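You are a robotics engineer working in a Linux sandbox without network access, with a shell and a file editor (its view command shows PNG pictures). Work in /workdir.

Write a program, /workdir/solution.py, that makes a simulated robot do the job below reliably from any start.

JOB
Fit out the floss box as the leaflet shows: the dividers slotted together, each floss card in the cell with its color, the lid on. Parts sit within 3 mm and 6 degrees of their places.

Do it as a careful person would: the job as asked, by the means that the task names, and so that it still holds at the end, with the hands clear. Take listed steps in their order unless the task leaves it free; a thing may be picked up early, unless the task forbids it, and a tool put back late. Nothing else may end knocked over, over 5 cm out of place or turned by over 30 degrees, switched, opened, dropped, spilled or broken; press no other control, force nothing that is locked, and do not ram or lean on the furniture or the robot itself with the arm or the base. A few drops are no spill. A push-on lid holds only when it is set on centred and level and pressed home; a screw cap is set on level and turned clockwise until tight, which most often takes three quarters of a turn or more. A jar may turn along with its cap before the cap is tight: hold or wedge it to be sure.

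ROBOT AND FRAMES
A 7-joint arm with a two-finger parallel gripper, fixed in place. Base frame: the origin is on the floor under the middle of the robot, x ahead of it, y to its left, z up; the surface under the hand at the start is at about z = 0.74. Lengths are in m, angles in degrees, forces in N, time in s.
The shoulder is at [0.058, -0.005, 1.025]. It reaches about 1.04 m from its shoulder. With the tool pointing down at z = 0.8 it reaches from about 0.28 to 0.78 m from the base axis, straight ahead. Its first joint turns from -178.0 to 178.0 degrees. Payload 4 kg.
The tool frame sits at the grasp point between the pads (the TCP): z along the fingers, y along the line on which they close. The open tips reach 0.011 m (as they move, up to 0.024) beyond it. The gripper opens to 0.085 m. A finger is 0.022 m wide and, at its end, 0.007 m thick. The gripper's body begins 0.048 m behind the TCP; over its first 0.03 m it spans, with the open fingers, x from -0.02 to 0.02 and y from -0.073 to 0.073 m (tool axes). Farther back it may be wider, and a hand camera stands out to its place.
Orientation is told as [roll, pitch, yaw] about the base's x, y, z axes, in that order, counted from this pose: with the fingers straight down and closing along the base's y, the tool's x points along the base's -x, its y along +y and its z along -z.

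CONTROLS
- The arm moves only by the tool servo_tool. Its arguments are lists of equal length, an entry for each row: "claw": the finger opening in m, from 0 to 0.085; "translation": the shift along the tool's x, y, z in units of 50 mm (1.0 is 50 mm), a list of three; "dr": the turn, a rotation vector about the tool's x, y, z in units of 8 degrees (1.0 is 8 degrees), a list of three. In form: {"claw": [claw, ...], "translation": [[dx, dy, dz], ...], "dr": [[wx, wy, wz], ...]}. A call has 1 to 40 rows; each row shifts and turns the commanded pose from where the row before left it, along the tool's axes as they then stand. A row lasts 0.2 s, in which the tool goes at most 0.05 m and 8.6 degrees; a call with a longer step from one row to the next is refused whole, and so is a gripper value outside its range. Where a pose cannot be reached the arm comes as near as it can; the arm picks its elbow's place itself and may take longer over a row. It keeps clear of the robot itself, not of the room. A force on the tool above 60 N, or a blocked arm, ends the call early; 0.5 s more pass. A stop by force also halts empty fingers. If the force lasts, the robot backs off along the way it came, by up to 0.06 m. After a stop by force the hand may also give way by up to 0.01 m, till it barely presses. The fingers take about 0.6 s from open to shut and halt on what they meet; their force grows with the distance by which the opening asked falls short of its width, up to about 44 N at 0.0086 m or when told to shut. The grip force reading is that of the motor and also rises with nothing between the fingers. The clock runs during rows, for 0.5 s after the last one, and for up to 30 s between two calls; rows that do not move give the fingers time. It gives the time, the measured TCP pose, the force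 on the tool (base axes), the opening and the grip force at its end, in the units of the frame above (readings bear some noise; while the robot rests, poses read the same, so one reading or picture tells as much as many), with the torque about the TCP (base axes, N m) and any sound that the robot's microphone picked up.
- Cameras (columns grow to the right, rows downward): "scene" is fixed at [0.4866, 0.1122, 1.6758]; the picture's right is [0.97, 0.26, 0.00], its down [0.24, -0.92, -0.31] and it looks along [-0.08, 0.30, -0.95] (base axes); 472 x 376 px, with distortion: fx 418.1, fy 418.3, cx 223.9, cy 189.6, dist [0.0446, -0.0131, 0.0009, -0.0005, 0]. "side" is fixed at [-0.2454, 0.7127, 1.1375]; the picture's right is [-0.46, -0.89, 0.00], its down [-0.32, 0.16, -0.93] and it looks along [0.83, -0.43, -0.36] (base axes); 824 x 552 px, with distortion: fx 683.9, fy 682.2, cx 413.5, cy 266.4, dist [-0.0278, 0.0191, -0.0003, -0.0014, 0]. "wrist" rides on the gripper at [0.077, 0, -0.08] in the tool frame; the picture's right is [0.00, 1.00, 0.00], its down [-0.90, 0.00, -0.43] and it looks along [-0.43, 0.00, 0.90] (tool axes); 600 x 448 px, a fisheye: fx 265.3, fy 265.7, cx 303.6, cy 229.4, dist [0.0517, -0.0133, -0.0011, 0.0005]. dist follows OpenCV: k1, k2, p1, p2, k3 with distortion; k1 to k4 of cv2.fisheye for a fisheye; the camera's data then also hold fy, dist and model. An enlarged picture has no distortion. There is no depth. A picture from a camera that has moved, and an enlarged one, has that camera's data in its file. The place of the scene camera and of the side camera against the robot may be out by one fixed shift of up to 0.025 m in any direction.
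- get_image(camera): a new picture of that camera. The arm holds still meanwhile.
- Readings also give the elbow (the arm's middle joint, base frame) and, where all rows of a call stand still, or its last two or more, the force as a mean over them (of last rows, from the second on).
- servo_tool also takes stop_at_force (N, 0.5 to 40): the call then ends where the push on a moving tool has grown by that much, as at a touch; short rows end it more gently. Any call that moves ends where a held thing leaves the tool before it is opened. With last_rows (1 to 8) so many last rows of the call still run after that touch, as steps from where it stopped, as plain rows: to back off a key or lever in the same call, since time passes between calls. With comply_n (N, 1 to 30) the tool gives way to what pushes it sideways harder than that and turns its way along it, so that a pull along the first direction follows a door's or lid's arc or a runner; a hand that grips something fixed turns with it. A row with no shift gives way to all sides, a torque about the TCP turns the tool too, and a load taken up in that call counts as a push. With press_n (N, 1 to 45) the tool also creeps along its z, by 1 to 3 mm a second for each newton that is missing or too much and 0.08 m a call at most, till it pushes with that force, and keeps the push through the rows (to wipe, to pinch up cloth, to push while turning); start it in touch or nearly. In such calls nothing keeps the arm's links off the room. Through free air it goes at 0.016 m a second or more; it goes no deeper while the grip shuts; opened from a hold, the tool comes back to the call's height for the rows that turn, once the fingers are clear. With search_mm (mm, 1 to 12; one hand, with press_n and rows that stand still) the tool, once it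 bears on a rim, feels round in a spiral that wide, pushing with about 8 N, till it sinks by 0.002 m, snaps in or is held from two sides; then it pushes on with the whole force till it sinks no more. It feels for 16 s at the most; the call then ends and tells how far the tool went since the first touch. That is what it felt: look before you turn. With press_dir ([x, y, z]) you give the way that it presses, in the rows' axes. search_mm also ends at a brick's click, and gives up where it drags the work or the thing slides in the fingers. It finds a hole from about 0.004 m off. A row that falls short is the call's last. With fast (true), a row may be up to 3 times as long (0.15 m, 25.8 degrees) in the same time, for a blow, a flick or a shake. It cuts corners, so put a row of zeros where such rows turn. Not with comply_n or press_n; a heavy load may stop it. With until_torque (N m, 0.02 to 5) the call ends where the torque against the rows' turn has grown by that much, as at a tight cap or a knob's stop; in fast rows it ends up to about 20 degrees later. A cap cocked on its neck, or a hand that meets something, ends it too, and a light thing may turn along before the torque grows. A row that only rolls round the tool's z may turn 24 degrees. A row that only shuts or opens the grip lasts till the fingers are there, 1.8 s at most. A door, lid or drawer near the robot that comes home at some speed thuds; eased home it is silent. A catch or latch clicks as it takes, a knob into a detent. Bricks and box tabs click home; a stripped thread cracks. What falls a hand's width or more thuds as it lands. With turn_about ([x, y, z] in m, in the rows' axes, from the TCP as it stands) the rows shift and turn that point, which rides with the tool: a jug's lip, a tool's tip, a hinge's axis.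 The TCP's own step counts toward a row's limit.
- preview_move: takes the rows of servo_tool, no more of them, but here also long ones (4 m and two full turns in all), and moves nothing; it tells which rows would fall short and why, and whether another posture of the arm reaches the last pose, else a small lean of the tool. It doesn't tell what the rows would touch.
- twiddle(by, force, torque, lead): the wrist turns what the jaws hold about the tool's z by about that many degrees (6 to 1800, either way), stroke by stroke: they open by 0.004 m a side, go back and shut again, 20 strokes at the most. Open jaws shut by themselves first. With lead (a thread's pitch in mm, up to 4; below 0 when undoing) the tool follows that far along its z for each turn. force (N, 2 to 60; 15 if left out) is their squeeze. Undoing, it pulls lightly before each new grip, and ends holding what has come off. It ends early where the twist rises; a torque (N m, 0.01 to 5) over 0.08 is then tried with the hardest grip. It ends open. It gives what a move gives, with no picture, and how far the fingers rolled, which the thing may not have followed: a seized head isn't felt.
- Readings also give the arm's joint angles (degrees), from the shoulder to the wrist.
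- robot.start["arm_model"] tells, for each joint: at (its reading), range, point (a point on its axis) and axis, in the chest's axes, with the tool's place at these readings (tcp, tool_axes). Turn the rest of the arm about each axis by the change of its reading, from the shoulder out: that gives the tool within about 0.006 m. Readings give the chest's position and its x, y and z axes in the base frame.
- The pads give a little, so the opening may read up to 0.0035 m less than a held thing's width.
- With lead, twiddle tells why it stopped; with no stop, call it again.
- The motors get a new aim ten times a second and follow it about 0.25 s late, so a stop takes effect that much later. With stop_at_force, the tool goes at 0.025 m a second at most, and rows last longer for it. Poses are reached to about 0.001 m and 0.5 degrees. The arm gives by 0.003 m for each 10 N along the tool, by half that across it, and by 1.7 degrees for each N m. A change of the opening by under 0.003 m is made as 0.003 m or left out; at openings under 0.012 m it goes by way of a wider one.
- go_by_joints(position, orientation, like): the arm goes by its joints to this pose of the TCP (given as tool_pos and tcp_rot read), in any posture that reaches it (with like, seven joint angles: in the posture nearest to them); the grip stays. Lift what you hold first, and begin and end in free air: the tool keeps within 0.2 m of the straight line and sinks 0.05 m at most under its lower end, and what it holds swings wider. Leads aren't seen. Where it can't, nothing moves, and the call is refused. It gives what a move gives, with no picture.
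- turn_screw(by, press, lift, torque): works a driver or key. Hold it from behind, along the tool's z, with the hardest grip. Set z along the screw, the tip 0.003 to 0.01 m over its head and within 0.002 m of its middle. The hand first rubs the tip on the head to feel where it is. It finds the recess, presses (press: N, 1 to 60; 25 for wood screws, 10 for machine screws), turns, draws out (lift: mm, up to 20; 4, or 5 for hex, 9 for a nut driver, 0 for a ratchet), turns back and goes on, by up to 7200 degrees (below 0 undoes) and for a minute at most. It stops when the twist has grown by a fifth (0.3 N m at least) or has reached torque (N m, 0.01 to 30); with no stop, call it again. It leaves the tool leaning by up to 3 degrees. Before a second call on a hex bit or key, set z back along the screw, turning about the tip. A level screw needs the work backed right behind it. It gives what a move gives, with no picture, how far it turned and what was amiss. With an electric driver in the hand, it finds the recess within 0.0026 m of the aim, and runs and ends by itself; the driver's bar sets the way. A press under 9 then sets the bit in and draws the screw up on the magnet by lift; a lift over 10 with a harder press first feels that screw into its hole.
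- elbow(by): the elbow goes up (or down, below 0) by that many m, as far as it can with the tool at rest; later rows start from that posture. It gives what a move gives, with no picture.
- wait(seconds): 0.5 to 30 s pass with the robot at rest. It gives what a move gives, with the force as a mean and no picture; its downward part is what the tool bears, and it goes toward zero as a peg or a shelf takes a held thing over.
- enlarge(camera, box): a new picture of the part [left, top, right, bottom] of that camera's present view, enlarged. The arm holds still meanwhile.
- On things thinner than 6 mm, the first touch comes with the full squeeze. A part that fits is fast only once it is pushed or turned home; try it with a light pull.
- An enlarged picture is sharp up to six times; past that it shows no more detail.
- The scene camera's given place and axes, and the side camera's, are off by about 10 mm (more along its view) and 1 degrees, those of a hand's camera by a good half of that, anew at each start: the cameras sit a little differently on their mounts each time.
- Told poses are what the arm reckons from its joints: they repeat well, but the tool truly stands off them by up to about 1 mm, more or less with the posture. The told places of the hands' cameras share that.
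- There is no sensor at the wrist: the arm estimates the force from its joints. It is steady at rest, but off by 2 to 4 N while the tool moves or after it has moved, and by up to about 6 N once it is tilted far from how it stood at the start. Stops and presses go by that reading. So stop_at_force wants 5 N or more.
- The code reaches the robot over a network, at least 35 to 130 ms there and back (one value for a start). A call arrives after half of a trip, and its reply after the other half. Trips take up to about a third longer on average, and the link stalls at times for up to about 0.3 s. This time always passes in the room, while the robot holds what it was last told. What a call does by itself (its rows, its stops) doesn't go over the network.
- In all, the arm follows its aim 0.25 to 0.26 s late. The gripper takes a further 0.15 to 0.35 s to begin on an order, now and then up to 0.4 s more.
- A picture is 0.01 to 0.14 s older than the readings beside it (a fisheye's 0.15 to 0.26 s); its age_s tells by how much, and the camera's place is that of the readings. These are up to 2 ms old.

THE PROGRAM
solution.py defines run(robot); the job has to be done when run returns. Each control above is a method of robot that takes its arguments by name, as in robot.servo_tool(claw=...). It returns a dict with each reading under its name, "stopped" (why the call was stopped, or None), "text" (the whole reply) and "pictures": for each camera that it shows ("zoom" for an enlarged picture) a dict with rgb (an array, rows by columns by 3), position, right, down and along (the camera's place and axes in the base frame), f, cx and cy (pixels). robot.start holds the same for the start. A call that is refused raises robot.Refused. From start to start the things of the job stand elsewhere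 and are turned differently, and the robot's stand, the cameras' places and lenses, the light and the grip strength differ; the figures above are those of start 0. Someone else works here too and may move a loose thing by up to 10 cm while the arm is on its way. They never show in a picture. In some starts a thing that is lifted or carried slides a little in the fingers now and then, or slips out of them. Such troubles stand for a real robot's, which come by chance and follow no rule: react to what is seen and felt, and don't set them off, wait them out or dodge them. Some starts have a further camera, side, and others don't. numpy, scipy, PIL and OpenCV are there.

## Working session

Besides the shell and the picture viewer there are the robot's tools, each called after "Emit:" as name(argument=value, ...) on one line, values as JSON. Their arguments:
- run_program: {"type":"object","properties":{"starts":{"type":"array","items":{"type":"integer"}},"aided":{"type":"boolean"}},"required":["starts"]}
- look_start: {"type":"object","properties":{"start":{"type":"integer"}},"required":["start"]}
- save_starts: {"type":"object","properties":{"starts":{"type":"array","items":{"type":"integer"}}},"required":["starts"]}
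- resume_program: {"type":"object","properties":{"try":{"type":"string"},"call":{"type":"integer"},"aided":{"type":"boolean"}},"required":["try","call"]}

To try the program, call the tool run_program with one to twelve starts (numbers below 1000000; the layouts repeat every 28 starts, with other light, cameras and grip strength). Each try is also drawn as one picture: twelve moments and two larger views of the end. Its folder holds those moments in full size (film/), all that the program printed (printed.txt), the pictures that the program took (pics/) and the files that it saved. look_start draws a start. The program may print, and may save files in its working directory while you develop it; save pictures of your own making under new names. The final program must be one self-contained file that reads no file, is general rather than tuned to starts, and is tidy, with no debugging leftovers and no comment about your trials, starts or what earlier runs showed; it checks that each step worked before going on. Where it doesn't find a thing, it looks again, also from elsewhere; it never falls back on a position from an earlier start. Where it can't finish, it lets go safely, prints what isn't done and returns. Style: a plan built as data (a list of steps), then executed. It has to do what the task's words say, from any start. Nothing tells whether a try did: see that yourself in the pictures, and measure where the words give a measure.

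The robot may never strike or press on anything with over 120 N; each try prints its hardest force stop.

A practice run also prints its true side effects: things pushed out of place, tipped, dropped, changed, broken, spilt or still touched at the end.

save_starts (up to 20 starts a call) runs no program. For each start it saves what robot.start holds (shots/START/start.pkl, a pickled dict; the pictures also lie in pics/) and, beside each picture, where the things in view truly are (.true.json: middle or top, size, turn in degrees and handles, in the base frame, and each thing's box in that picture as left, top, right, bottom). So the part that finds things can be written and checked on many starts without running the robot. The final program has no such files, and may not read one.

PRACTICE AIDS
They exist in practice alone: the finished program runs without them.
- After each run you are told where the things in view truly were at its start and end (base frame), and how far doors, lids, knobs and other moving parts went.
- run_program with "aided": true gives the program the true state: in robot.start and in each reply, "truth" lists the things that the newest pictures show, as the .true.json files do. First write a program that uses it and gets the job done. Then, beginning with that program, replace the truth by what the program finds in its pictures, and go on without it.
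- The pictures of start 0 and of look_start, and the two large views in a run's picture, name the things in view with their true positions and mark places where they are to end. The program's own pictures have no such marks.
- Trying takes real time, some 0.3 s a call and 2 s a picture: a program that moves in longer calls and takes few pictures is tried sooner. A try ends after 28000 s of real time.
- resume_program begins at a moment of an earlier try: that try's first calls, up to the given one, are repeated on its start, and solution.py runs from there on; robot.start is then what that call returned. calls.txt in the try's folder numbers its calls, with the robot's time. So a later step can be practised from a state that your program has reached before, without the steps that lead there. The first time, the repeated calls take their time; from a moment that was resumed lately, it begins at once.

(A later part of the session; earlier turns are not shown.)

```bash
cd /workdir; cat src/c_fit.py src/d_bench.py
```

```text
# ---------------------------------------------------------------- fitting shapes to pictures

def match(shape, frames, view, slack, points, ways):
    """For each of many poses: how well the points lie on the picture's edges, within slack mm."""
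    maps = view.edges(shape.faint, int(np.clip(round(slack / view.grain(frames[0, :3, 3])), 1, 14)))
    scores = []
    for chunk in np.array_split(frames, 1 + len(frames) * len(points) // 300000):
        uv, ahead = np.split(view.pixels(carry(chunk, np.vstack([points, points + ways]))), 2, axis=1)
        way = np.arctan2(ahead[..., 0] - uv[..., 0], uv[..., 1] - ahead[..., 1]) * (WAYS / np.pi)
        inside = view.shows(uv)
        u, v = np.moveaxis(np.where(inside[..., None], uv + 0.5, 0).astype(int), -1, 0)
        scores.append(np.where(inside, maps[np.round(way).astype(int) % WAYS, v, u], 50).sum(1) / 255)
    return np.concatenate(scores)


def nudged(shape, frame, by):
    """The pose shifted along and turned about the shape's own axes, at its middle."""
    return frame @ pose(shape.middle + by[..., :3], by[..., 3:]) @ pose(-shape.middle)


def edge_offsets(view, faint, points, ways, reach):
    """Where the strongest edge lies across each point, to a fraction of a pixel."""
    uv = view.pixels(points)
    along = view.pixels(points + 0.1 * ways) - uv
    along /= norm(along, axis=1, keepdims=True) + 1e-9
    across = along[:, ::-1] * (-1, 1)
    ticks = np.arange(-reach - 1, reach + 1.01, 0.5)
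    line = uv[:, None] + across[:, None] * ticks[:, None]
    profile = sum(sample(view.tones(faint), line + k * along[:, None]) for k in (-2, -1, 0, 1, 2)) / 5
    slope = norm(profile[:, 2:] - profile[:, :-2], axis=2)
    best = slope[:, 1:-1].argmax(1) + 1
    a, b, c = (slope[np.arange(len(best)), best + k] for k in (-1, 0, 1))
    offset = ticks[best + 1] + 0.25 * (a - c) / np.minimum(a - 2 * b + c, -1e-9)
    weight = ((b >= a) & (b >= c) & (b > 0.015)) * b / (b + 0.03)
    return uv + across * offset[:, None], across, weight


def edges_found(shape, frame, view, reach, others=()):
    """The shape's visible points and the edges found near them; very fine pixels count for less."""
    keep = shape.seen(frame, view, others)
    keep[0] |= not keep.any()
    points, ways = shape.points[keep], shape.ways[keep] @ frame[:3, :3].T
    scale = max(1.0, 0.28 / view.grain(frame[:3, 3]))
    uv, across, weight = edge_offsets(view, shape.faint, carry(frame, points), ways, reach * scale)
    return points, uv, across / scale, weight


def fit(shape, frame, views, spread, others=(), rounds=4, tries=500):
    """The pose near frame that suits the pictures best, and the share of its edges that are found (0 to 1).

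    spread tells how far it may be off: along and about the shape's own axes.
    """
    spread, by = np.asarray(spread, float), np.zeros(6)
    sway = max(spread[:3].max(), np.radians(spread[3:].max()) * norm(shape.high - shape.low) / 3)
    rng = np.random.default_rng(0)
    crowd = by[None]
    for k in range(rounds):
        scale = 0.5 ** k
        keeps = [np.flatnonzero(shape.seen(nudged(shape, frame, by), view, others)) for view in views]
        keeps = [keep[::1 + len(keep) // 130] for keep in keeps]
        crowd = np.vstack([crowd, crowd[rng.integers(len(crowd), size=tries)] +
                           rng.uniform(-1, 1, (tries, 6)) * spread * scale])
        frames = nudged(shape, frame, crowd)
        score = sum(match(shape, frames, view, sway * scale / 4, shape.points[keep], shape.ways[keep])
                    for view, keep in zip(views, keeps)) / max(1, sum(map(len, keeps)))
        crowd = crowd[np.argsort(0.01 * ((crowd / np.maximum(spread, 1e-9)) ** 2).sum(1) - score)[:12]]
        by = crowd[0]
    for reach in (3, 2, 1.5):
        found = [(view, *edges_found(shape, nudged(shape, frame, by), view, reach, others)) for view in views]
        weight = np.concatenate([f[4] for f in found])
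        for _ in range(2):
            frames = nudged(shape, frame, by + np.vstack([np.zeros(6), 0.01 * np.eye(6)]))
            misses = np.hstack([((view.pixels(carry(frames, points)) - uv) * across).sum(2)
                                for view, points, uv, across, _ in found])
            slopes = (misses[1:] - misses[0]) / 0.01
            pull = slopes * weight / (1 + (misses[0] / (0.4 * reach)) ** 2)
            prior = 10 / np.maximum(spread, 1e-4) ** 2
            by = by - np.linalg.solve(pull @ slopes.T + np.diag(prior), pull @ misses[0] + prior * by)
    return nudged(shape, frame, by), float((np.minimum(1, 1.5 * weight) * (abs(misses[0]) < 1.3)).mean())


CHROMA = np.float32([[1, 0], [-.5, .866], [-.5, -.866]])


def hues(rgb):
    """Colours as unit vectors of hue, shortened where they are grey."""
    rgb = np.asarray(rgb, np.float32)
    chroma = rgb @ CHROMA / (rgb.max(-1, keepdims=True) + 20)
    return chroma / np.maximum(norm(chroma, axis=-1, keepdims=True), 0.2)


def blob(views, middle, half, grain, colour, width):
    """The place on the level plane through middle where all views show most of a hue, and how much."""
    plans = [view.plan(middle, half, grain) for view in views]
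    score = np.min([cv2.GaussianBlur(np.float32(hues(image) @ hues(colour) > 0.88), (0, 0), width / grain)
                    for image, _ in plans], 0)
    best = np.unravel_index(score.argmax(), score.shape)
    return score[best], level(*plans[0][1][best])


def box_guesses(view, middle, half):
    """Level poses at which the picture shows the pattern of the cells' colours, best first."""
    image, places = view.plan(middle, half, 2.0)
    colour = cv2.GaussianBlur(hues(image), (0, 0), 1.0)
    wanted = hues(list(COLOURS.values()))
    likeness = [np.exp(-((colour - w) ** 2).sum(2) / 0.2) for w in wanted]
    guesses = []
    for yaw in range(0, 360, 5):
        score = 0
        for like, (x, y) in zip(likeness, CELLS.values()):
            for dx, dy, _ in carry(level(0, 0, 0, yaw), np.array([(x, y + d, 0) for d in (-10, 0, 10)])):
                score = score + np.roll(like, (-round(dy / 2), -round(dx / 2)), (0, 1))
        best = np.unravel_index(score.argmax(), score.shape)
        guesses.append((score[best] / 30, level(*places[best], yaw)))
    return sorted(guesses, key=lambda guess: -guess[0])


def solve_mount(mount, views, boxes):
    """The camera's mount and the box's pose that explain views from several sides; also the worst misfit."""
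    found = [edges_found(BOX_FLOOR, box, view, 1.5) for view, box in zip(views, boxes)]

    def misses(x):
        slips = x[10:].reshape(-1, 3)
        out = [x[:3] / 10, x[3:6], 12 * slips.ravel()]
        for view, slip, (points, uv, across, weight) in zip(views, slips, found):
            view.frame = view.tool @ mount @ pose(x[:3], x[3:6])
            out.append(((view.pixels(carry(level(*x[6:10]), points) + slip) - uv) * across).sum(1) * weight)
        return np.concatenate(out)

    start = np.r_[np.zeros(6), boxes[0][:3, 3], yaw_of(boxes[0]), np.zeros(3 * len(views))]
    x = least_squares(misses, least_squares(misses, start).x, loss="soft_l1").x
    return mount @ pose(x[:3], x[3:6]), level(*x[6:10]), abs(x[10:]).max()


def tray_guesses(view, middle, half):
    """Rectangles of cool felt on the warm table, best first: (contrast, pose, half sizes)."""
    image, places = view.plan(middle, half, 2.0)
    red, _, blue = np.moveaxis(image.astype(np.float32), -1, 0)
    warmth = np.minimum((red - blue) / (red + blue + 20), 0.25)
    warmth[hues(image) @ hues(MAT_COLOUR) > 0.8] = 0.25
    centre, sides, guesses = (len(image) - 1) / 2, (66, 71), []
    for yaw in np.arange(0, 180, 1.5):
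        turned = cv2.warpAffine(warmth, cv2.getRotationMatrix2D((centre, centre), yaw, 1), warmth.shape)
        rims = []
        for axis, side in zip((1, 0), sides):
            strip = cv2.blur(turned, (2, 110) if axis else (110, 2))
            step = np.minimum(np.roll(strip, -2, axis) - np.roll(strip, 2, axis), 0.12)
            rims += [(axis, side, step), (axis, -side, np.minimum(-step, 0.12))]
        score = sum(np.roll(cv2.dilate(step, np.ones((1, 9) if axis else (9, 1))), -side, axis)
                    for axis, side, step in rims)
        for _ in range(2):
            cell = np.unravel_index(score.argmax(), score.shape)
            ends = [cell[axis] + side - 6 + np.roll(step, 6 - side - cell[axis], axis).take(cell[1 - axis], 1 - axis)[:13].argmax()
                    for axis, side, step in rims]
            (x1, x0), (y1, y0) = 2.0 * (np.reshape(ends, (2, 2)) - centre)
            guesses.append((score[cell] / 4, level(*middle, yaw) @ level((x0 + x1) / 2, (y0 + y1) / 2, 0),
                            ((x1 - x0) / 2, (y1 - y0) / 2)))
            cv2.circle(score, cell[::-1], 100, 0, -1)
    return apart(guesses, 200)


def apart(guesses, distance):
    """Guesses (score, pose, ...) by falling score, without those that lie near a better one."""
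    kept = []
    for guess in sorted(guesses, key=lambda guess: -guess[0]):
        if all(norm(guess[1][:3, 3] - other[1][:3, 3]) > distance for other in kept):
            kept.append(guess)
    return kept


def grid(frame, halves, step, turns):
    """Poses over a block of places round frame, each with all the given turns."""
    ticks = [np.arange(-(h // step), h // step + 1) * step for h in halves]
    places = pose(np.stack(np.meshgrid(*ticks), -1).reshape(-1, 3))
    return (frame @ places[:, None] @ np.asarray(turns)[None]).reshape(-1, 4, 4)


def hunt(shape, frames, views, spread, count, distance, others=()):
    """Fit the shape at the most promising of many poses: (share of edges found, pose), best first."""
    score = sum(match(shape, frames, view, 2.5, *shape.rough) for view in views)
    best = np.argsort(-score)[:400 * count]
    seeds = apart(zip(score[best], frames[best]), distance)[:count]
    return apart([fit(shape, seed, views, spread, others)[::-1] for _, seed in seeds], distance)


def colour_at(points, views):
    return np.median(np.vstack([sample(view.rgb, view.pixels(points))[0] for view in views]), 0)


def face_colour(shape, frame, views):
    """The colour of a plate in the view that faces it best."""
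    return colour_at(carry(frame, shape.faces[0]), [max(views, key=lambda view: abs((inv(frame) @ view.frame)[1, 3]))])


def shade(rgb):
    """A colour as hue with strength, and brightness: nearby values look alike."""
    rgb = np.asarray(rgb, np.float32)
    peak = rgb.max(-1, keepdims=True) + 1
    return np.concatenate([rgb @ CHROMA / peak, 0.35 * np.log(peak)], -1)


def likeness(view, colour):
    """For each pixel: how much it looks like a colour, in more or less light (0 to 255)."""
    off = (shade(cv2.blur(view.rgb, (5, 5))) - shade(colour)) * (1, 1, 0.6)
    return np.uint8(255 * np.exp(-(off ** 2).sum(-1) / (0.12 + 0.25 * norm(shade(colour)[:2])) ** 2))


def flange_contrast(frames, view, white):
    """For each pose of an upright card: how much whiter its upper flange is than what lies beside it."""
    rgb = cv2.GaussianBlur(view.rgb, (0, 0), 0.8) / np.float32(white)
    whiteness = 3 * rgb.min(2) - 2 * rgb.max(2)
    whiteness = np.clip(whiteness / np.float32(np.percentile(whiteness, 99.5)), 0, 1)
    eyes = carry(inv(frames), view.frame[None, :3, 3])[:, 0]
    foot = 7.5 * eyes[:, 1] / eyes[:, 2]
    low, high = np.minimum(foot, 0) - 0.75, np.maximum(foot, 0) + 0.75
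    lines = np.stack([0 * foot - 0.35, 0 * foot + 0.35, foot, low - 0.5, high + 0.5], 1)
    points = np.stack(np.broadcast_arrays(np.linspace(-15, 15, 11), lines[..., None], CARD.height), -1)
    found = sample(whiteness, view.pixels(carry(frames, points.reshape(len(frames), -1, 3))))
    return found.reshape(points.shape[:3]).mean(2) @ (0.35, 0.35, 0.3, -0.5, -0.5)


# ---------------------------------------------------------------- searching for a part that lies anyhow

VOXEL = 2.5


def way_of(view, points, ways):
    """Which of the WAYS directions edges have in a picture."""
    along = view.pixels(points + ways) - view.pixels(points)
    return np.round(np.arctan2(along[..., 0], -along[..., 1]) * (WAYS / np.pi)).astype(int) % WAYS


def in_sight(view, points, cloud):
    """Which points are in the picture and not behind the cloud."""
    cell = VOXEL / view.grain(points.reshape(-1, 3).mean(0))
    size = (np.array(view.rgb.shape[1::-1]) / cell).astype(int) + 2

    def cells(places):
        u, v = np.moveaxis(np.clip(view.pixels(places) / cell + 1, 0, size).astype(int), -1, 0)
        return (u, v), norm(places - view.frame[:3, 3], axis=-1)

    nearest = np.full(size + 1, np.inf)
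    np.minimum.at(nearest, *cells(cloud))
    index, distance = cells(points)
    return view.shows(view.pixels(points)) & (distance < nearest[index] + 2 * VOXEL)


def without_edges(view, things, cloud):
    """A copy of a view in which the edges of known things are wiped out."""
    maps = view.edges(False, None).copy()
    for thing in things:
        points, ways = carry(thing.pose, thing.shape.points), thing.shape.ways @ thing.pose[:3, :3].T
        keep = thing.shape.seen(thing.pose, view, ()) & in_sight(view, points, cloud)
        ends = np.round(view.pixels(points[keep, None] + ways[keep, None] * [[-1.5], [1.5]])).astype(int).tolist()
        for (a, b), way in zip(ends, way_of(view, points[keep], ways[keep])):
            for k in (-1, 0, 1):
                cv2.line(maps[(way + k) % WAYS], a, b, 0, round(1.8 / view.grain(points[0])) + 1)
    view = copy.copy(view)
    view.cache = {(False, None): maps}
    return view


def attitudes(shape):
    """Turns that cover all ways in which a plate can lie."""
    step, roll = np.degrees(5.5 / (shape.high - shape.middle)[[0, 2]])
    angles = [(yaw, pitch, turn) for pitch in np.arange(0, 90 + step / 2, step)
              for yaw in np.arange(0, 360 if pitch else 180, step / max(np.cos(np.radians(pitch)), 0.1))
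              for turn in np.arange(0, 360, 90 / round(90 / roll))]
    return pose(turn=Rotation.from_euler("ZYX", angles, degrees=True).as_rotvec(degrees=True))


def scan(part, views, floor, cloud):
    """For each attitude the place over floor at which most of the part's edges and colours show: (score, pose)."""
    shape, ticks = part.shape, VOXEL * np.arange(-50, 51)
    places = np.stack(np.meshgrid(VOXEL * np.arange(44), ticks, ticks, indexing="ij")[::-1], -1).reshape(-1, 3) + floor
    strides = len(ticks) ** np.arange(3)
    pad, span = 24 * strides[2], 28 * strides[2]
    volumes = []
    for view in views:
        maps = np.concatenate([view.edges(False, round(VOXEL / view.grain(floor))),
                               [likeness(view, colour) for colour in part.colours]])
        shown = in_sight(view, places, cloud)
        u, v = np.where(shown[:, None], view.pixels(places) + 0.5, 0).astype(int).T
        volumes.append(np.pad(np.where(shown, maps[:, v, u], 50) // 4, ((0, 0), (pad, pad))))

    @functools.lru_cache(200)
    def evidence(layers):
        return sum(volume[layer].astype(np.uint16) for volume, layer in zip(volumes, layers))
< truncated lines 291-365 >
...s not self.held and thing not in without]

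    def cloud(self, near, radius, *without):
        return points_of(self.things(*without) + self.trays + [self.mat] * bool(self.mat), near, radius)

    def screens(self, thing, *without):
        """What may stand between the camera and a thing."""
        near = [other for other in self.things(thing, self.lid, *without) if norm(other.middle - thing.middle) < 100]
        if self.held and self.held not in (thing, self.lid):
            self.held.pose = self.arm.tool @ self.hold
            near.append(self.held)
        return [(other.shape, other.pose) for other in near] + [(PADS, self.arm.tool)] * (thing is self.held)

    def in_box(self, thing):
        return (abs(carry(inv(self.box.pose), thing.middle[None])[0]) < (50, 61, 60)).all()

    def set_box(self, frame):
        for thing in self.things(self.box):
            if thing not in self.rails and self.in_box(thing):
                thing.pose = frame @ inv(self.box.pose) @ thing.pose
        self.box.pose = frame

    # ---- moving

    def move(self, *goals, **options):
        """A move that has to arrive, with what is held still in the hand."""
        stop = self.arm.move(*goals, **options)
        if stop == SHORT:
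            stop = self.arm.move(goals[-1], step=5, stop_at_force=8)
        self.check_hold()
        if stop:
            raise Trouble(f"the arm stopped: {stop}")

    def check_hold(self):
        if self.held:
            thing, self.held.pose = self.held, self.arm.tool @ self.hold
            if self.arm.width < 0.7:
                self.held, thing.astray = None, True
                raise Trouble(f"the {thing.name} slipped out")

    def shortfall(self, frame, cloud, gap):
        """How much higher the hand and its load must be to pass over everything with a gap."""
        load = [(hand_shape(self.arm.width), frame)] + ([(self.held.shape, frame @ self.hold)] if self.held else [])
        corners = np.vstack([carry(place, shape.corners) for shape, place in load])
        cloud = cloud[cloud[:, 2] > corners[:, 2].min() - gap]
        if not len(cloud):
            return 0.0
        near = cdist(corners[:, :2], cloud[:, :2]) < 24
        return max(0.0, (cloud[:, 2] + gap - corners[:, 2:])[near].max(initial=0))

    def travel(self, goal, gap=8.0, claw=None):
        """Straight up as far as needed, across, and straight down."""
        if self.arm.wound_up() and not self.held:
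            self.arm.move(raised(self.arm.aim, max(0, TABLE + 280 - self.arm.aim[2, 3])))
            self.arm.unwind(np.r_[500 * goal[:2, 3] / norm(goal[:2, 3]), TABLE + 280])
        ends = [self.arm.aim, goal]
        cloud = self.cloud((ends[0] + goal)[:3, 3] / 2, norm((ends[0] - goal)[:2, 3]) / 2 + 160)[::3]
        ends = [raised(end, self.shortfall(end, cloud, gap)) for end in ends]
        way = self.arm.between(*ends, 15)
        tops = [frame[2, 3] + lack for frame in way for lack in [self.shortfall(frame, cloud, gap)] if lack > 0.5]
        ends = [raised(end, max([0] + [top - end[2, 3] for top in tops])) for end in ends]
        lift = [ends[0]] * 2 if ends[0][2, 3] > self.arm.aim[2, 3] + 0.5 else []
        if lift and claw is not None:
            self.move(*lift, step=20, rest=0)
            lift = []
        self.move(*lift, *[ends[1]] * (2 if ends[1][2, 3] > goal[2, 3] + 0.5 else 0), goal, claw=claw)

    # ---- looking

    def look(self, at, radius, distance, stands):
        """Pictures of a place from each of the stands; wide ones if no radius is given."""
        views = []
        for stand in stands:
            self.travel(self.eye.stand(at, distance, **stand), gap=15, claw=None if self.held else 85)
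            views.append(self.eye.zoom(at, radius) if radius else self.eye.wide())
        return views

    def refit(self, thing, views, spread, least, **options):
        """Fit a thing near where it is thought to be; tells whether it is there."""
        frame, quality = fit(thing.shape, thing.pose, views, spread, self.screens(thing), **options)
        if quality >= least and thing is self.box:
            self.set_box(level(*frame[:3, 3], yaw_of(frame)))
        elif quality >= least:
            thing.pose = frame
        return quality >= least

    def box_spots(self):
        """Places to look for the box: where the first pictures show its mat, then all round."""
        views = [View(picture) for picture in self.arm.robot.start["pictures"].values()]
        spots = apart([blob([view], np.array([400, 0, TABLE]), 800, 5, MAT_COLOUR, 100) for view in views], 150)
        return ([frame[:3, 3] for _, frame in spots] +
                [level(0, 0, 0, bearing)[:3, :3] @ (580, 0, TABLE) for bearing in (0, 30, 60, -30, -60, 90, -90)])

    def find_empty_box(self):
        for spot in ([self.box.pose[:3, 3]] if self.box else []) + self.box_spots():
            view, = self.look(spot, None, 380, [dict(ahead=16)])
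            score, frame = box_guesses(view, np.r_[spot[:2], TABLE + 8], 220)[0]
            if score > 0.55:
                self.box = Thing("box", BOX, frame)
                return
        raise Trouble("the box is not to be seen")

    def measure_box(self):
        """Look at the box from four sides, which also tells how the camera sits on the hand."""
        for _ in range(4):
            self.find_empty_box()
            views = self.look(self.box.middle, 85, 190, [dict(lean=0, turn=turn) for turn in (0, -75, 75)] + [{}])
            rough = [fit(BOX, box_guesses(view, self.box.pose[:3, 3], 90)[0][1], [view], (5, 5, 20, 0, 0, 5),
                         rounds=5, tries=1200)[0] for view in views]
            fine = [fit(BOX_FLOOR, frame, [view], (2, 2, 3, 2, 2, 1)) for frame, view in zip(rough, views)]
            mount, frame, misfit = solve_mount(self.eye.mount, views, [frame for frame, _ in fine])
            if misfit < 1.2 and min(quality for _, quality in fine) > 0.5:
                self.eye.mount, self.box.pose = mount, frame
                return
        raise Trouble("the views of the box do not agree")

    def find_trays(self, stand):
        felt = self.box.pose[:3, 3] + (0, 0, FELT_OVER_FLOOR)
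        view, = self.look(felt, None, 400, [dict(ahead=16, **stand)])
        self.trays = [slab("tray", frame, halves) for _, frame, halves in tray_guesses(view, felt, 480)[:2]]
        image, places = view.plan(self.box.pose[:3, 3] - (0, 0, MAT_UNDER_FLOOR), 280, 2.0)
        green = cv2.morphologyEx(np.uint8(hues(image) @ hues(MAT_COLOUR) > 0.85), cv2.MORPH_OPEN, np.ones((7, 7)))
        for tray in self.trays:
            green &= (abs(carry(inv(tray.pose), places)[..., :2]) > tray.shape.high[:2]).any(-1)
        if green.any():
            middle, size, yaw = cv2.minAreaRect(np.float32(places[green > 0][:, :2]))
            self.mat = slab("mat", level(*middle, places[0, 0, 2], yaw), np.divide(size, 2))

    def find_parts(self, swing):
        """Find the strips, the cards and the lid on the trays; tells whether all are there."""
        found = []
        for tray in self.trays:
            views = self.look(tray.middle + (0, 0, 15), 175, 330, [dict(swing=s, lean=15) for s in (-swing, swing)])
            frames = grid(tray.pose, (*(tray.shape.high[:2] - 16), 0), 2.5, [np.eye(4), level(0, 0, 0, 90)])
            dividers = apart(hunt(DIVIDER, frames, views, (3, 3, 1, 0, 0, 3), 8, 12), 30)[:4]
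            found.append((sum(quality for quality, _ in dividers), dividers, tray, views, frames))
        (*_, card_tray, card_views, card_frames), (_, dividers, _, views, frames) = sorted(found, key=lambda f: f[0])
        free = cdist(frames[:, :2, 3], [frame[:2, 3] for _, frame in dividers]).min(1) > 30
        combs = apart(hunt(COMB, frames[free], views, (3, 3, 1, 0, 0, 3), 6, 12), 30)[:2]
        cards = apart(hunt(CARD, card_frames, card_views, (3, 3, 1, 0, 0, 3), 18, 12), 30)
        felt = colour_at(card_frames[::200, :3, 3], card_views)
        costs = [[norm(shade(face_colour(CARD, frame, card_views) / felt * 125) - shade(colour)) - quality
                  for quality, frame in cards] for colour in FLOSS.values()]
        cards = [cards[k] for k in linear_sum_assignment(costs)[1]]
        kit = ([("comb strip", COMB, *guess) for guess in combs] + [("tab divider", DIVIDER, *guess) for guess in dividers] +
               [(f"{colour} card", CARD, *guess) for colour, guess in zip(FLOSS, cards)])
        white = face_colour(COMB, combs[0][1], views)
        self.parts = [Thing(name, shape, frame, [face_colour(shape, frame, card_views if shape is CARD else views), white])
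                      for name, shape, quality, frame in kit if quality > 0.5]
        self.rails = [Thing("rails", RAILS[part.shape], part.pose) for part in self.parts]
        knob = blob(views, frames[:, :3, 3].mean(0) + (0, 0, 45), 190, 2, KNOB_COLOUR, 6)[1]
        self.lid = Thing("lid", LID, raised(knob, -45))
        return len(self.parts) == 16

    def survey(self):
        self.measure_box()
        for stand, swing in (({}, 26), (dict(lean=10, swing=12), 18), (dict(lean=35, swing=-12), 32)):
            self.find_trays(stand)
            if self.find_parts(swing):
                return self.find_lid()
        raise Trouble("not all parts are to be seen")

    def find_lid(self):
        """Find the lid by its knob: near where it was, else anywhere on the table."""
        for k, spot in enumerate([self.lid.middle] * 2 + [thing.middle for thing in [self.box] + self.trays]):
            spot, lean = np.r_[spot[:2], self.box.pose[2, 3] + 30], 20 + 4 * k
            views = self.look(spot, 170 if k else 100, 300 if k else 220, [dict(swing=s, lean=lean) for s in (-20, 20)])
            knobs = [blob(views, spot + (0, 0, z), 170 if k else 60, 2, KNOB_COLOUR, 6) for z in range(5, 75, 5)]
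            score, knob = max(knobs, key=lambda guess: guess[0])
            if k and score > 0.4:
                views = self.look(knob[:3, 3] - (0, 0, 20), 100, 220, [dict(swing=s, lean=lean) for s in (-20, 20)])
            frames = grid(raised(knob, -44), (4, 4, 6), 2, [level(0, 0, 0, yaw) for yaw in range(0, 180, 3)])
            quality, frame = hunt(LID, frames, views, (3, 3, 4, 3, 3, 3), 1, 10)[0]
            if score > 0.4 and quality > 0.42:
                self.lid.pose = frame
                return
        raise Trouble("the lid is not to be seen")

    def check_box(self, view):
        """Correct the box's pose from a picture; where it has been moved, find it again. Tells if it was there."""
        if self.refit(self.box, [view], (4, 4, 0, 0, 0, 3), 0.55):
            return True
        for lean in (20, 0, 35):
            views = self.look(self.box.middle, 190, 330, [dict(swing=s, lean=lean, ahead=22) for s in (-12, 12)])
            frames = grid(self.box.pose, (120, 120, 0), 4, [level(0, 0, 0, yaw) for yaw in range(-45, 46, 5)])
            quality, frame = hunt(BOX, frames, views, (4, 4, 0, 0, 0, 4), 3, 10)[0]
            if quality > 0.45:
                self.set_box(frame)
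                return False
        raise Trouble("the box is not to be seen")

    def by_seat(self, part):
        """Whether a part is in or over its seat, as far as is known."""
        return part.seat is not None and norm((part.middle - (self.box.pose @ part.seat)[:3, 3])[:2]) < 9

    def read_seat(self, part, view):
        """Find how a part rests in its seat; tells whether it is there."""
        seat = self.box.pose @ part.seat
        if part.shape is CARD:
            scores = flange_contrast(seat @ RESTS, view, part.colours[1])
            frame, there = seat @ RESTS[scores.argmax()], scores.max() > 0.42
        else:
            frame, quality = fit(part.shape, seat, [view], (1.5, 1.5, 2, 6, 2, 2), self.screens(part))
            there = quality > 0.6
        if there:
            part.pose, part.astray = frame, False
        return there

    def glance(self, shape, frame):
        """A picture from over an upright part, along its length."""
        middle = carry(frame, shape.middle[None])[0]
        turn = wrap(yaw_of(frame) - self.arm.easy_yaw(middle), period=180)
        radius = 80 if norm(middle - self.box.middle) < 70 else 30 + shape.high[0] / 2
        return self.look(middle, radius, 170, [dict(lean=0, turn=turn, ahead=2)])[0]

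    def look_in_box(self, part):
        """Look for a part in its seat, and at the cards next to it; tells whether it is there."""
        view = self.glance(part.shape, self.box.pose @ part.seat)
        if not self.check_box(view):
            view = self.glance(part.shape, self.box.pose @ part.seat)
        for other in self.parts:
            if other is not part and other.shape is CARD and self.by_seat(other) and norm(other.seat - part.seat) < 20:
                self.read_seat(other, view)
        return self.read_seat(part, view)

    def search(self, part, spot, turn):
        """Look for a part round a spot, however it lies there; tells whether it is found."""
        floor = np.r_[spot[:2], self.box.pose[2, 3] - TABLE_UNDER_FLOOR]
        stands = [dict(lean=13 + 29 * np.cos(a), swing=29 * np.sin(a)) for a in np.radians(turn + np.array([120, 0, 240]))]
        views = self.look(floor + (0, 0, 25), 115, 250, stands)
        if norm(self.box.middle - floor) < 110:
            self.refit(self.box, views, (4, 4, 0, 0, 0, 3), 0.5)
        known = [thing for thing in self.things(part, self.lid) if norm(thing.middle - floor) < 210]
        cloud = self.cloud(floor, 210, part, self.lid)
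        views = [without_edges(view, known, cloud) for view in views]

        def judged(seed):
            others = self.screens(Thing(part.name, part.shape, seed), part)
            frame, _ = fit(part.shape, seed, views, (3, 3, 3, 10, 6, 6), others)
            return *support(part, frame, views, others, cloud), frame

        edges, paint, frame = judged(part.pose)
        if edges < 0.45 or paint < 0.5:
            guesses = [judged(seed) for _, seed in unlike(part.shape, scan(part, views, floor, cloud), 20)]
            edges, paint, frame = max(guesses + [(edges, paint, frame)], key=lambda guess: guess[0] + 0.3 * guess[1])
        if edges > 0.25 and paint > 0.3:
            part.pose, part.astray = frame, False
        return not part.astray

    def locate(self, part):
        """Bring a part's pose up to date."""
        if self.by_seat(part):
            if self.look_in_box(part):
                return
        elif not part.astray and abs(part.pose[2, 2]) > 0.93:
            if self.refit(part, [self.glance(part.shape, part.pose)], (3, 3, 0.3, 8, 0.3, 3), 0.55):
                return
        part.astray = True
        round_about = [part.middle + level(0, 0, 0, bearing)[:3, 0] * 110 for bearing in range(0, 360, 60)]
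        for k, spot in enumerate([part.middle] * 2 + round_about):
            if self.search(part, spot, 50 * (k % 2)):
                return
        raise Trouble(f"the {part.name} is not to be seen")
```

```bash
cd /workdir; cat src/e_job.py src/f_plan.py
```

```text
# ---------------------------------------------------------------- ways to take hold

LEANS = (0, 6, -6, 12, -12, 20, -20)
STEEPEST = 50


class Grasp:
    """The hand enters at one pose, open by one of claws, and shuts at another; the thing then has the pose hold in it.

    The fingertips may rest on something by graze.
    """

    def __init__(self, cost, tool, hold, width, claws, entry=None, graze=0.0):
        self.cost, self.tool, self.hold, self.width, self.claws, self.graze = cost, tool, hold, width, claws, graze
        self.entry = tool if entry is None else entry
        self.claw = claws[0]


def lowest(shape, frame):
    return carry(frame, shape.corners)[:, 2].min()


def face_grasps(shape, frame, holds):
    """Grips by the faces at an edge. The hand may stand more upright than the part, which the fingers then raise."""
    foot = lowest(shape, frame)
    for twin, (rank, (x, z, direction, depth)), lean, less in itertools.product(
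            shape.twins, enumerate(holds), LEANS, (0, 1.3, 2.6)):
        edge = pose((x, 0, z), (0, direction + lean, 0)) @ DOWN
        into = pose((0, 0, depth - less - 8 * abs(np.sin(np.radians(lean))) - tip_of(shape.thick)))
        aligned, cost, hold = frame @ twin @ edge, 8 * rank + abs(lean) + 4 * less, inv(edge @ into)
        slope = np.degrees(np.arctan2(aligned[2, 1], -aligned[2, 2]))
        side = np.sign(slope)
        if abs(slope) <= STEEPEST:
            yield Grasp(cost, aligned @ into, hold, shape.thick, (16, 12, shape.thick + 5))
        elif abs(slope) < 105 and not less:
            scoop = aligned @ pose(turn=(slope - side * STEEPEST, 0, 0)) @ pose((0, 3 * side, 2.5))
            yield Grasp(cost + 30, scoop @ into, hold, shape.thick, (shape.thick + 15,))
        if 3 < abs(slope) < 25:
            upright = aligned @ pose(turn=(slope, 0, 0)) @ into
            over_foot = upright @ pose((0, (aligned[2, 3] - foot) * np.tan(np.radians(slope)), 0))
            for aside in (0, 1.5, 3, 4.5):
                yield Grasp(cost + aside, over_foot, hold, shape.thick, (16, 13, 10), upright @ pose((0, side * aside, 0)))


def top_grasps(shape, frame):
    return face_grasps(shape, frame, shape.holds)


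def spare_grasps(shape, frame):
    return face_grasps(shape, frame, shape.spare_holds)


def pinch_grasps(shape, frame):
    """Grips across a part from over one of its faces."""
    for twin, (rank, (x, z, direction, width)), turn, lean, less in itertools.product(
            shape.twins[:2], enumerate(shape.pinches), (0, 180), (0, 12, -12, 25, -25), (-1.5, 0, 1.2)):
        lift = less + 11 * abs(np.sin(np.radians(lean)))
        grip = (pose((x, lift - shape.high[1], z), (-90, 0, 0)) @ level(0, 0, 0, direction + turn) @
                pose(turn=(0, lean, 0)) @ DOWN @ pose((0, 0, -tip_of(width))))
        claws = (width + 16, width + 11, width + 7, width + 4)
        yield Grasp(8 * rank + abs(lean) + 10 * less, frame @ twin @ grip, inv(grip), width, claws, graze=1.8)


def pushes(shape, frame):
    """Ways to push a part by an edge with shut fingers: (cost, the tool's first pose, level direction)."""
    skin = carry(frame, shape.skin)
    for axis, sign, (turn, half), aside, deeper in itertools.product(
            (0, 1, 2), (1, -1), ((0, (11, 7)), (90, (7, 11)), (180, (11, 7)), (270, (7, 11))), (0, 5, -5, 12, -12), (2, 0, -1.5)):
        if abs(frame[2, axis]) < 0.75:
            track = level(*carry(frame, shape.middle[None])[0], np.degrees(np.arctan2(*sign * frame[1::-1, axis])))
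            points = carry(inv(track), skin)
            points = points[abs(points[:, 1] - aside) < half[1]]
            rear = points[points[:, 0] < points[:, 0].min(initial=0) + 1.5]
            for tips in {rear[:, 2].min(), max(rear[:, 2].min(), rear[:, 2].max() - 4)} if len(rear) else ():
                tool = track @ level(rear[0, 0] - half[0] - 4, aside, tips - deeper + tip_of(0), turn) @ DOWN
                yield 3 * abs(aside) - 5 * deeper, tool, track[:3, 0]


def misfit(thing, seat):
    """How far a thing's middle is from its place, and by how much it is turned."""
    middle = pose(thing.shape.middle)
    misses = [inv(seat @ middle) @ thing.pose @ twin @ middle for twin in thing.shape.twins]
    return norm(misses[0][:3, 3]), min(norm(turn_of(miss)) for miss in misses)


# ---------------------------------------------------------------- the work

class Job(Bench):
    def within_reach(self, tool):
        return (180 - tilt_of(tool) < STEEPEST + 6 and self.arm.twist(tool) < 150 and
                self.arm.reaches(tool) and self.arm.reaches(raised(tool, 55)))

    def room(self, tool, claw, cloud):
        """How far the hand stays from the points and from the table."""
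        hand = hand_shape(claw)
        return min(hand.room(tool, cloud), lowest(hand, tool) - self.box.pose[2, 3] + TABLE_UNDER_FLOOR)

    def choose(self, thing, grasps, tried=0, without=None):
        """The cheapest grasp that the arm reaches, the roomier the better; later tries vary the choice."""
        others, own = self.cloud(thing.middle, 130, thing, without), carry(thing.pose, thing.shape.skin)
        grasps = [grasp for grasp in grasps if self.within_reach(grasp.tool)]
        for grasp, luck in zip(grasps, np.random.default_rng(tried).random(len(grasps))):
            grasp.cost += self.arm.twist(grasp.tool) / 30 + 8 * min(tried, 3) * luck
        best = None
        for grasp in sorted(grasps, key=lambda grasp: grasp.cost):
            if best and best.cost <= grasp.cost:
                break
            entry, tool = (frame @ pose((0, 0, -grasp.graze)) for frame in (grasp.entry, grasp.tool))
            if self.room(tool, grasp.width, others) > 0.3:
                room, grasp.claw = max((min(self.room(entry, claw, others), self.room(tool, claw, others),
                                            self.room(grasp.entry, claw, own), 2.2), claw) for claw in grasp.claws)
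                grasp.cost += 20 * (2.2 - room)
                if room > 0.3 and not (best and best.cost <= grasp.cost):
                    best = grasp
        return best

    def touch(self, goal):
        """Go gently to a pose; meeting something just short of it will do."""
        self.arm.move(goal, step=5, stop_at_force=8, rest=1)
        if norm((self.arm.tool - goal)[:3, 3]) > 2.8:
            raise Trouble("something is in the fingers' way")

    def take(self, thing, grasp):
        self.travel(grasp.entry @ pose((0, 0, -22)), gap=5, claw=grasp.claw)
        self.touch(grasp.entry)
        if grasp.entry is not grasp.tool:
            self.move(grasp.tool, step=3, rest=1)
        width = self.arm.grip(0)
        if not max(0.7, grasp.width - 5) < width < grasp.width + 6:
            raise Trouble(f"the fingers missed the {thing.name}")
        self.held, self.hold = thing, grasp.hold
        self.check_hold()

    def let_go(self, by=4.0):
        """Open a little and draw the fingers straight back."""
        if self.held:
            self.held.pose = self.arm.tool @ self.hold
        self.held = None
        self.arm.grip(min(85, self.arm.width + by))
        self.arm.move(self.arm.aim @ pose((0, 0, -16)), step=4, rest=0)

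    def cage(self):
        """A card tips easily as the grip opens: close the fingers loosely round it, so that it settles upright."""
        self.held = None
        for claw in (3.4, 3.4, 4):
            self.arm.grip(8)
            if 2.2 < self.arm.grip(claw) < 4.3:
                break
        self.arm.move(self.arm.aim @ pose((0, 0, -8)), step=2, rest=0)

    def measure_hold(self):
        """See how the held part sits in the fingers; it may have slid."""
        part = self.held
        view = self.eye.zoom(part.middle, 12 + part.shape.high[0])
        for spread in ((1.2, 0.6, 5, 0.5, 2, 0.5), (8, 0.6, 10, 0.5, 25, 0.5)):
            if self.refit(part, [view], spread, 0.6, rounds=5):
                self.hold = inv(self.arm.tool) @ part.pose
                return
        raise Trouble(f"the {part.name} sits askew in the fingers")

    def lower(self, place):
        """Lower the held thing to a place, but only so far that the fingers can open; tells whether it got there."""
        tool = place @ inv(self.hold)
        cloud = self.cloud(tool[:3, 3], 90)
        claw = max(11, self.arm.width + 4)
        tool = raised(tool, next((h for h in np.arange(0.8, 8, 0.2) if self.room(raised(tool, h), claw, cloud) > 1), 8))
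        for height, step in ((3, 4), (0, 1)):
            stop = self.arm.move(raised(tool, height), step=step, stop_at_force=7, rest=1)
            self.check_hold()
            if stop:
                break
        return self.arm.tool[2, 3] < tool[2, 3] + 1.5

    def handy(self, shape, place, hold, lift):
        """Of the poses that look the same, the one that suits the wrist best."""
        return min((place @ twin for twin in shape.twins[:2]), key=lambda frame:
                   self.arm.twist(frame @ inv(hold)) + 360 * (not self.arm.reaches(raised(frame @ inv(hold), lift))))

    def bring(self, thing, measure):
        """Hold the thing just over its seat, lined up by what the camera sees there; gives the seat's pose."""
        for _ in range(4):
            lift = self.cloud(self.box.middle, 70)[:, 2].max() + 6 - (self.box.pose @ thing.seat)[2, 3]
            seat = self.handy(thing.shape, self.box.pose @ thing.seat, self.hold, lift)
            self.travel(raised(seat, lift) @ inv(self.hold), gap=5)
            before = self.box.pose
            if self.check_box(self.eye.zoom(self.box.middle, 85)):
                measure()
                seat = self.box.pose @ inv(before) @ seat
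                self.move(raised(seat, lift) @ inv(self.hold), step=10, rest=1)
                return seat
        raise Trouble("the box does not stay in its place")

    # ---- what can be done with a part in the hand

    def insert(self, part):
        """Put it in its seat; one that is nearly there already is only set straight."""
        shift, turn = misfit(part, self.box.pose @ part.seat)
        for k in range(4):
            if k == 0 and shift < 4 and turn < 15:
                seat = min((self.box.pose @ part.seat @ twin for twin in part.shape.twins),
                           key=lambda frame: norm(turn_of(inv(frame) @ part.pose)))
            else:
                seat = self.bring(part, self.measure_hold)
            if self.lower(seat):
                self.cage() if part.shape is CARD else self.let_go()
                part.pose = seat
                return
        raise Trouble(f"the {part.name} does not go in")

    def shelve(self, part):
        """Lay it on the lid with its upper edge standing out, so that a finger gets under it."""
        shape, cloud, options = part.shape, self.cloud(self.lid.middle, 200), []
        for (k, half), twin, along in itertools.product(enumerate(LID.high[[1, 0, 1, 0]]), shape.twins, (0, 18, -18)):
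            place = (self.lid.pose @ level(0, 0, 33, 90 * k) @
                     pose((along, half + 9 - shape.height, shape.high[1]), (-90, 0, 0)) @ twin)
            tool = place @ inv(self.hold)
            if self.within_reach(tool) and self.room(raised(tool, 3), self.arm.width + 8, cloud) > 2:
                grasp = self.choose(Thing(part.name, shape, place), top_grasps(shape, place))
                if grasp:
                    options.append((grasp.cost + abs(along) + self.arm.twist(tool) / 30, place))
        if not options:
            raise Trouble(f"there is no room for the {part.name} on the lid")
        place = min(options, key=lambda option: option[0])[1]
        self.travel(raised(place, 15) @ inv(self.hold))
        self.lower(place)
        self.let_go(8)

    def lay_down(self, thing):
        """Put it down on a free stretch of felt, as flat as the hand allows."""
        spots = np.vstack([grid(tray.pose, (*(tray.shape.high[:2] - 50), 0), 10, [np.eye(4)])[:, :3, 3] for tray in self.trays])
        free = cdist(spots[:, :2], points_of(self.things(), self.box.middle, 600)[::7, :2]).min(1)
        order = np.argsort(norm(spots - self.arm.tool[:3, 3], axis=1) / 20 + norm(spots[:, :2], axis=1) / 20 - np.minimum(free, 70))
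        rolls = (STEEPEST, -STEEPEST) if self.arm.width < 10 else (0,)
        for spot, turn, roll in itertools.product(spots[order], (0, 45, -45, 90, -90), rolls):
            tool = level(0, 0, 0, self.arm.easy_yaw(spot) + turn) @ pose(turn=(roll, 0, 0)) @ DOWN
            tool[:3, 3] = spot - carry(tool @ self.hold, thing.shape.middle[None])[0]
            tool = raised(tool, spot[2] - lowest(thing.shape, tool @ self.hold))
            cloud = self.cloud(spot, 160)
            if (self.within_reach(tool) and self.room(raised(tool, 5), self.arm.width + 12, cloud) > 3 and
                    thing.shape.room(raised(tool @ self.hold, 5), cloud) > 3):
                self.travel(raised(tool, 15))
                self.lower(tool @ self.hold)
                self.let_go(12)
                thing.astray = True
                return
        raise Trouble(f"there is no room to put the {thing.name} down")

    def push(self, part, tried):
        """Push a part that the fingers cannot get at to where they can, or at least elsewhere."""
        shape, cloud, own = part.shape, self.cloud(part.middle, 260, part), carry(part.pose, part.shape.skin)
        ground = cv2.convexHull(np.float32(points_of(self.trays, self.box.middle, 600)[:, :2]))
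        snug = min(0.5, shape.room(raised(part.pose, 1.5), cloud)) - 1
        luck, options, ends = np.random.default_rng(tried).random, [], {}
        for cost, tool, way in pushes(shape, part.pose):
            if not self.within_reach(tool) or self.room(tool, 0, own) < 1 or self.room(raised(tool, 0.7), 0, cloud) < 0.2:
                continue
            for length in (10, 20, 30, *range(45, 190, 15)):
                end, last = pose(length * way) @ part.pose, pose((length + 4) * way) @ tool
                if (shape.room(raised(end, 1.5), cloud) < snug or self.room(raised(last, 0.7), 0, cloud) < 0.2 or
                        not self.arm.reaches(last) or cv2.pointPolygonTest(ground, (part.middle + length * way)[:2], True) < 10):
                    break
                key = (length, *np.round(way, 3))
                if key not in ends:
                    ends[key] = self.choose(Thing(part.name, shape, end), pinch_grasps(shape, end), without=part)
                worth = ends[key].cost + length / 2 if ends[key] else 300 + abs(length - 30)
                options.append((cost + worth + 30 * min(tried, 3) * luck(), tool, last, end))
        if not options:
            raise Trouble(f"there is no room to take the {part.name}")
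        _, tool, last, end = min(options, key=lambda option: option[0])
        self.travel(raised(tool, 15), claw=0)
        self.touch(tool)
        part.astray = True
        self.arm.move(last, step=5, stop_at_force=10, rest=1)
        part.pose = pose(self.arm.tool[:3, 3] - last[:3, 3]) @ end
        self.arm.move(pose((tool - last)[:3, 3] * 2 / norm((tool - last)[:3, 3])) @ self.arm.aim, rest=0)

    # ---- the steps

    def sits(self, thing):
        shift, turn = misfit(thing, self.box.pose @ thing.seat)
        return shift < 2.2 and turn < 4.8

    def persist(self, action, tries):
        """Repeat an action till it tells that all is well."""
        trouble = "it does not stay in its place"
        for tried in range(tries):
            try:
                if action(tried):
                    return
            except Trouble as setback:
                trouble = setback
                self.free_hand()
        raise Trouble(trouble)

    def free_hand(self):
        """Put down what is held; else open the fingers and draw them back."""
        try:
            if self.held:
                return self.lay_down(self.held)
        except Trouble as trouble:
            print(f"Letting go: {trouble}.")
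        self.let_go(8)

    def settle(self, part):
        """Work a part into its seat from however it stands or lies; tells whether it was there already."""
        used = []

        def attempt(tried):
            self.locate(part)
            if self.sits(part):
                return True
            for grasps, use in ((top_grasps, self.insert), (pinch_grasps, self.shelve), (spare_grasps, self.lay_down)):
                grasp = used[-3:] != [use] * 3 and self.choose(part, grasps(part.shape, part.pose), used.count(use))
                if grasp:
                    used.append(use)
                    if use == self.shelve:
                        self.find_lid()
                    self.take(part, grasp)
                    use(part)
                    return False
            self.push(part, used.count(self.push))
            used.append(self.push)
            return False

        self.persist(attempt, 9)
        return not used

    def fit_in(self, name, seat):
        """Put the nearest free part of that name in its seat."""
        part = min((part for part in self.parts if part.name == name and part.seat is None),
                   key=lambda part: norm(part.middle - self.box.middle))
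        part.seat = seat
        self.settle(part)

    def look_over(self):
        self.persist(lambda tried: all([self.settle(part) for part in self.parts]), 4)

    def knob_grasps(self):
        """Grips on the knob, the better the less they turn the wrist both here and over the box."""
        for yaw, lean in itertools.product(range(0, 360, 15), (0, 6, 12, 18, -6, -12, -18)):
            grip = level(0, 0, 40, yaw) @ pose(turn=(0, lean, 0)) @ DOWN @ pose((0, 0, -tip_of(19)))
            seat = self.handy(LID, self.box.pose @ LID_SEAT, inv(grip), 40)
            yield Grasp(abs(lean) + self.arm.twist(seat @ grip) / 40, self.lid.pose @ grip, inv(grip), 19, (36,))

    def measure_lid(self):
        view = self.eye.zoom(self.lid.middle, 90)
        for spread in ((1.5, 1.5, 3, 1.5, 1.5, 2), (4, 4, 6, 10, 10, 20)):
            if self.refit(self.lid, [view], spread, 0.45, rounds=5):
                self.hold = inv(self.arm.tool) @ self.lid.pose
                return
        raise Trouble("the lid sits askew in the fingers")

    def put_lid_on(self):
        self.lid.seat = LID_SEAT
        self.find_lid()
        self.take(self.lid, self.choose(self.lid, self.knob_grasps()))
        for _ in range(3):
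            seat = self.bring(self.lid, self.measure_lid)
            if self.lower(raised(seat, 4)):
                self.arm.move(raised(seat, -4) @ inv(self.hold), step=1, stop_at_force=14)
                break
        self.let_go(14)
        self.find_lid()
        self.sits(self.lid)
        for part in self.parts[6:]:
            self.look_in_box(part)

    def stand_clear(self):
        self.travel(raised(self.arm.aim, 60))


# ---------------------------------------------------------------- the plan

PLAN = ([("find the box and the parts", Job.survey)] +
        [(f"comb strip {k + 1}", Job.fit_in, "comb strip", level(0, y, 0)) for k, y in enumerate((10, -10))] +
        [(f"tab divider {k + 1}", Job.fit_in, "tab divider", level(x, 0, 0, 90))
         for k, x in enumerate((-25.5, -8.5, 8.5, 25.5))] +
        [(f"{colour} card", Job.fit_in, f"{colour} card", level(x, y, 0, 90)) for colour, (x, y) in CELLS.items()] +
        [("check of the contents", Job.look_over), ("lid", Job.put_lid_on)])


def run(robot):
    job = Job(robot)
    for k, (title, action, *arguments) in enumerate(PLAN):
        try:
            action(job, *arguments)
        except (Trouble, robot.Refused) as trouble:
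            print(f"Stopped at '{title}': {trouble}. Not done:", ", ".join(step[0] for step in PLAN[k:]))
            break
    else:
        print("The floss box is fitted out and closed.")
    job.stand_clear()
```

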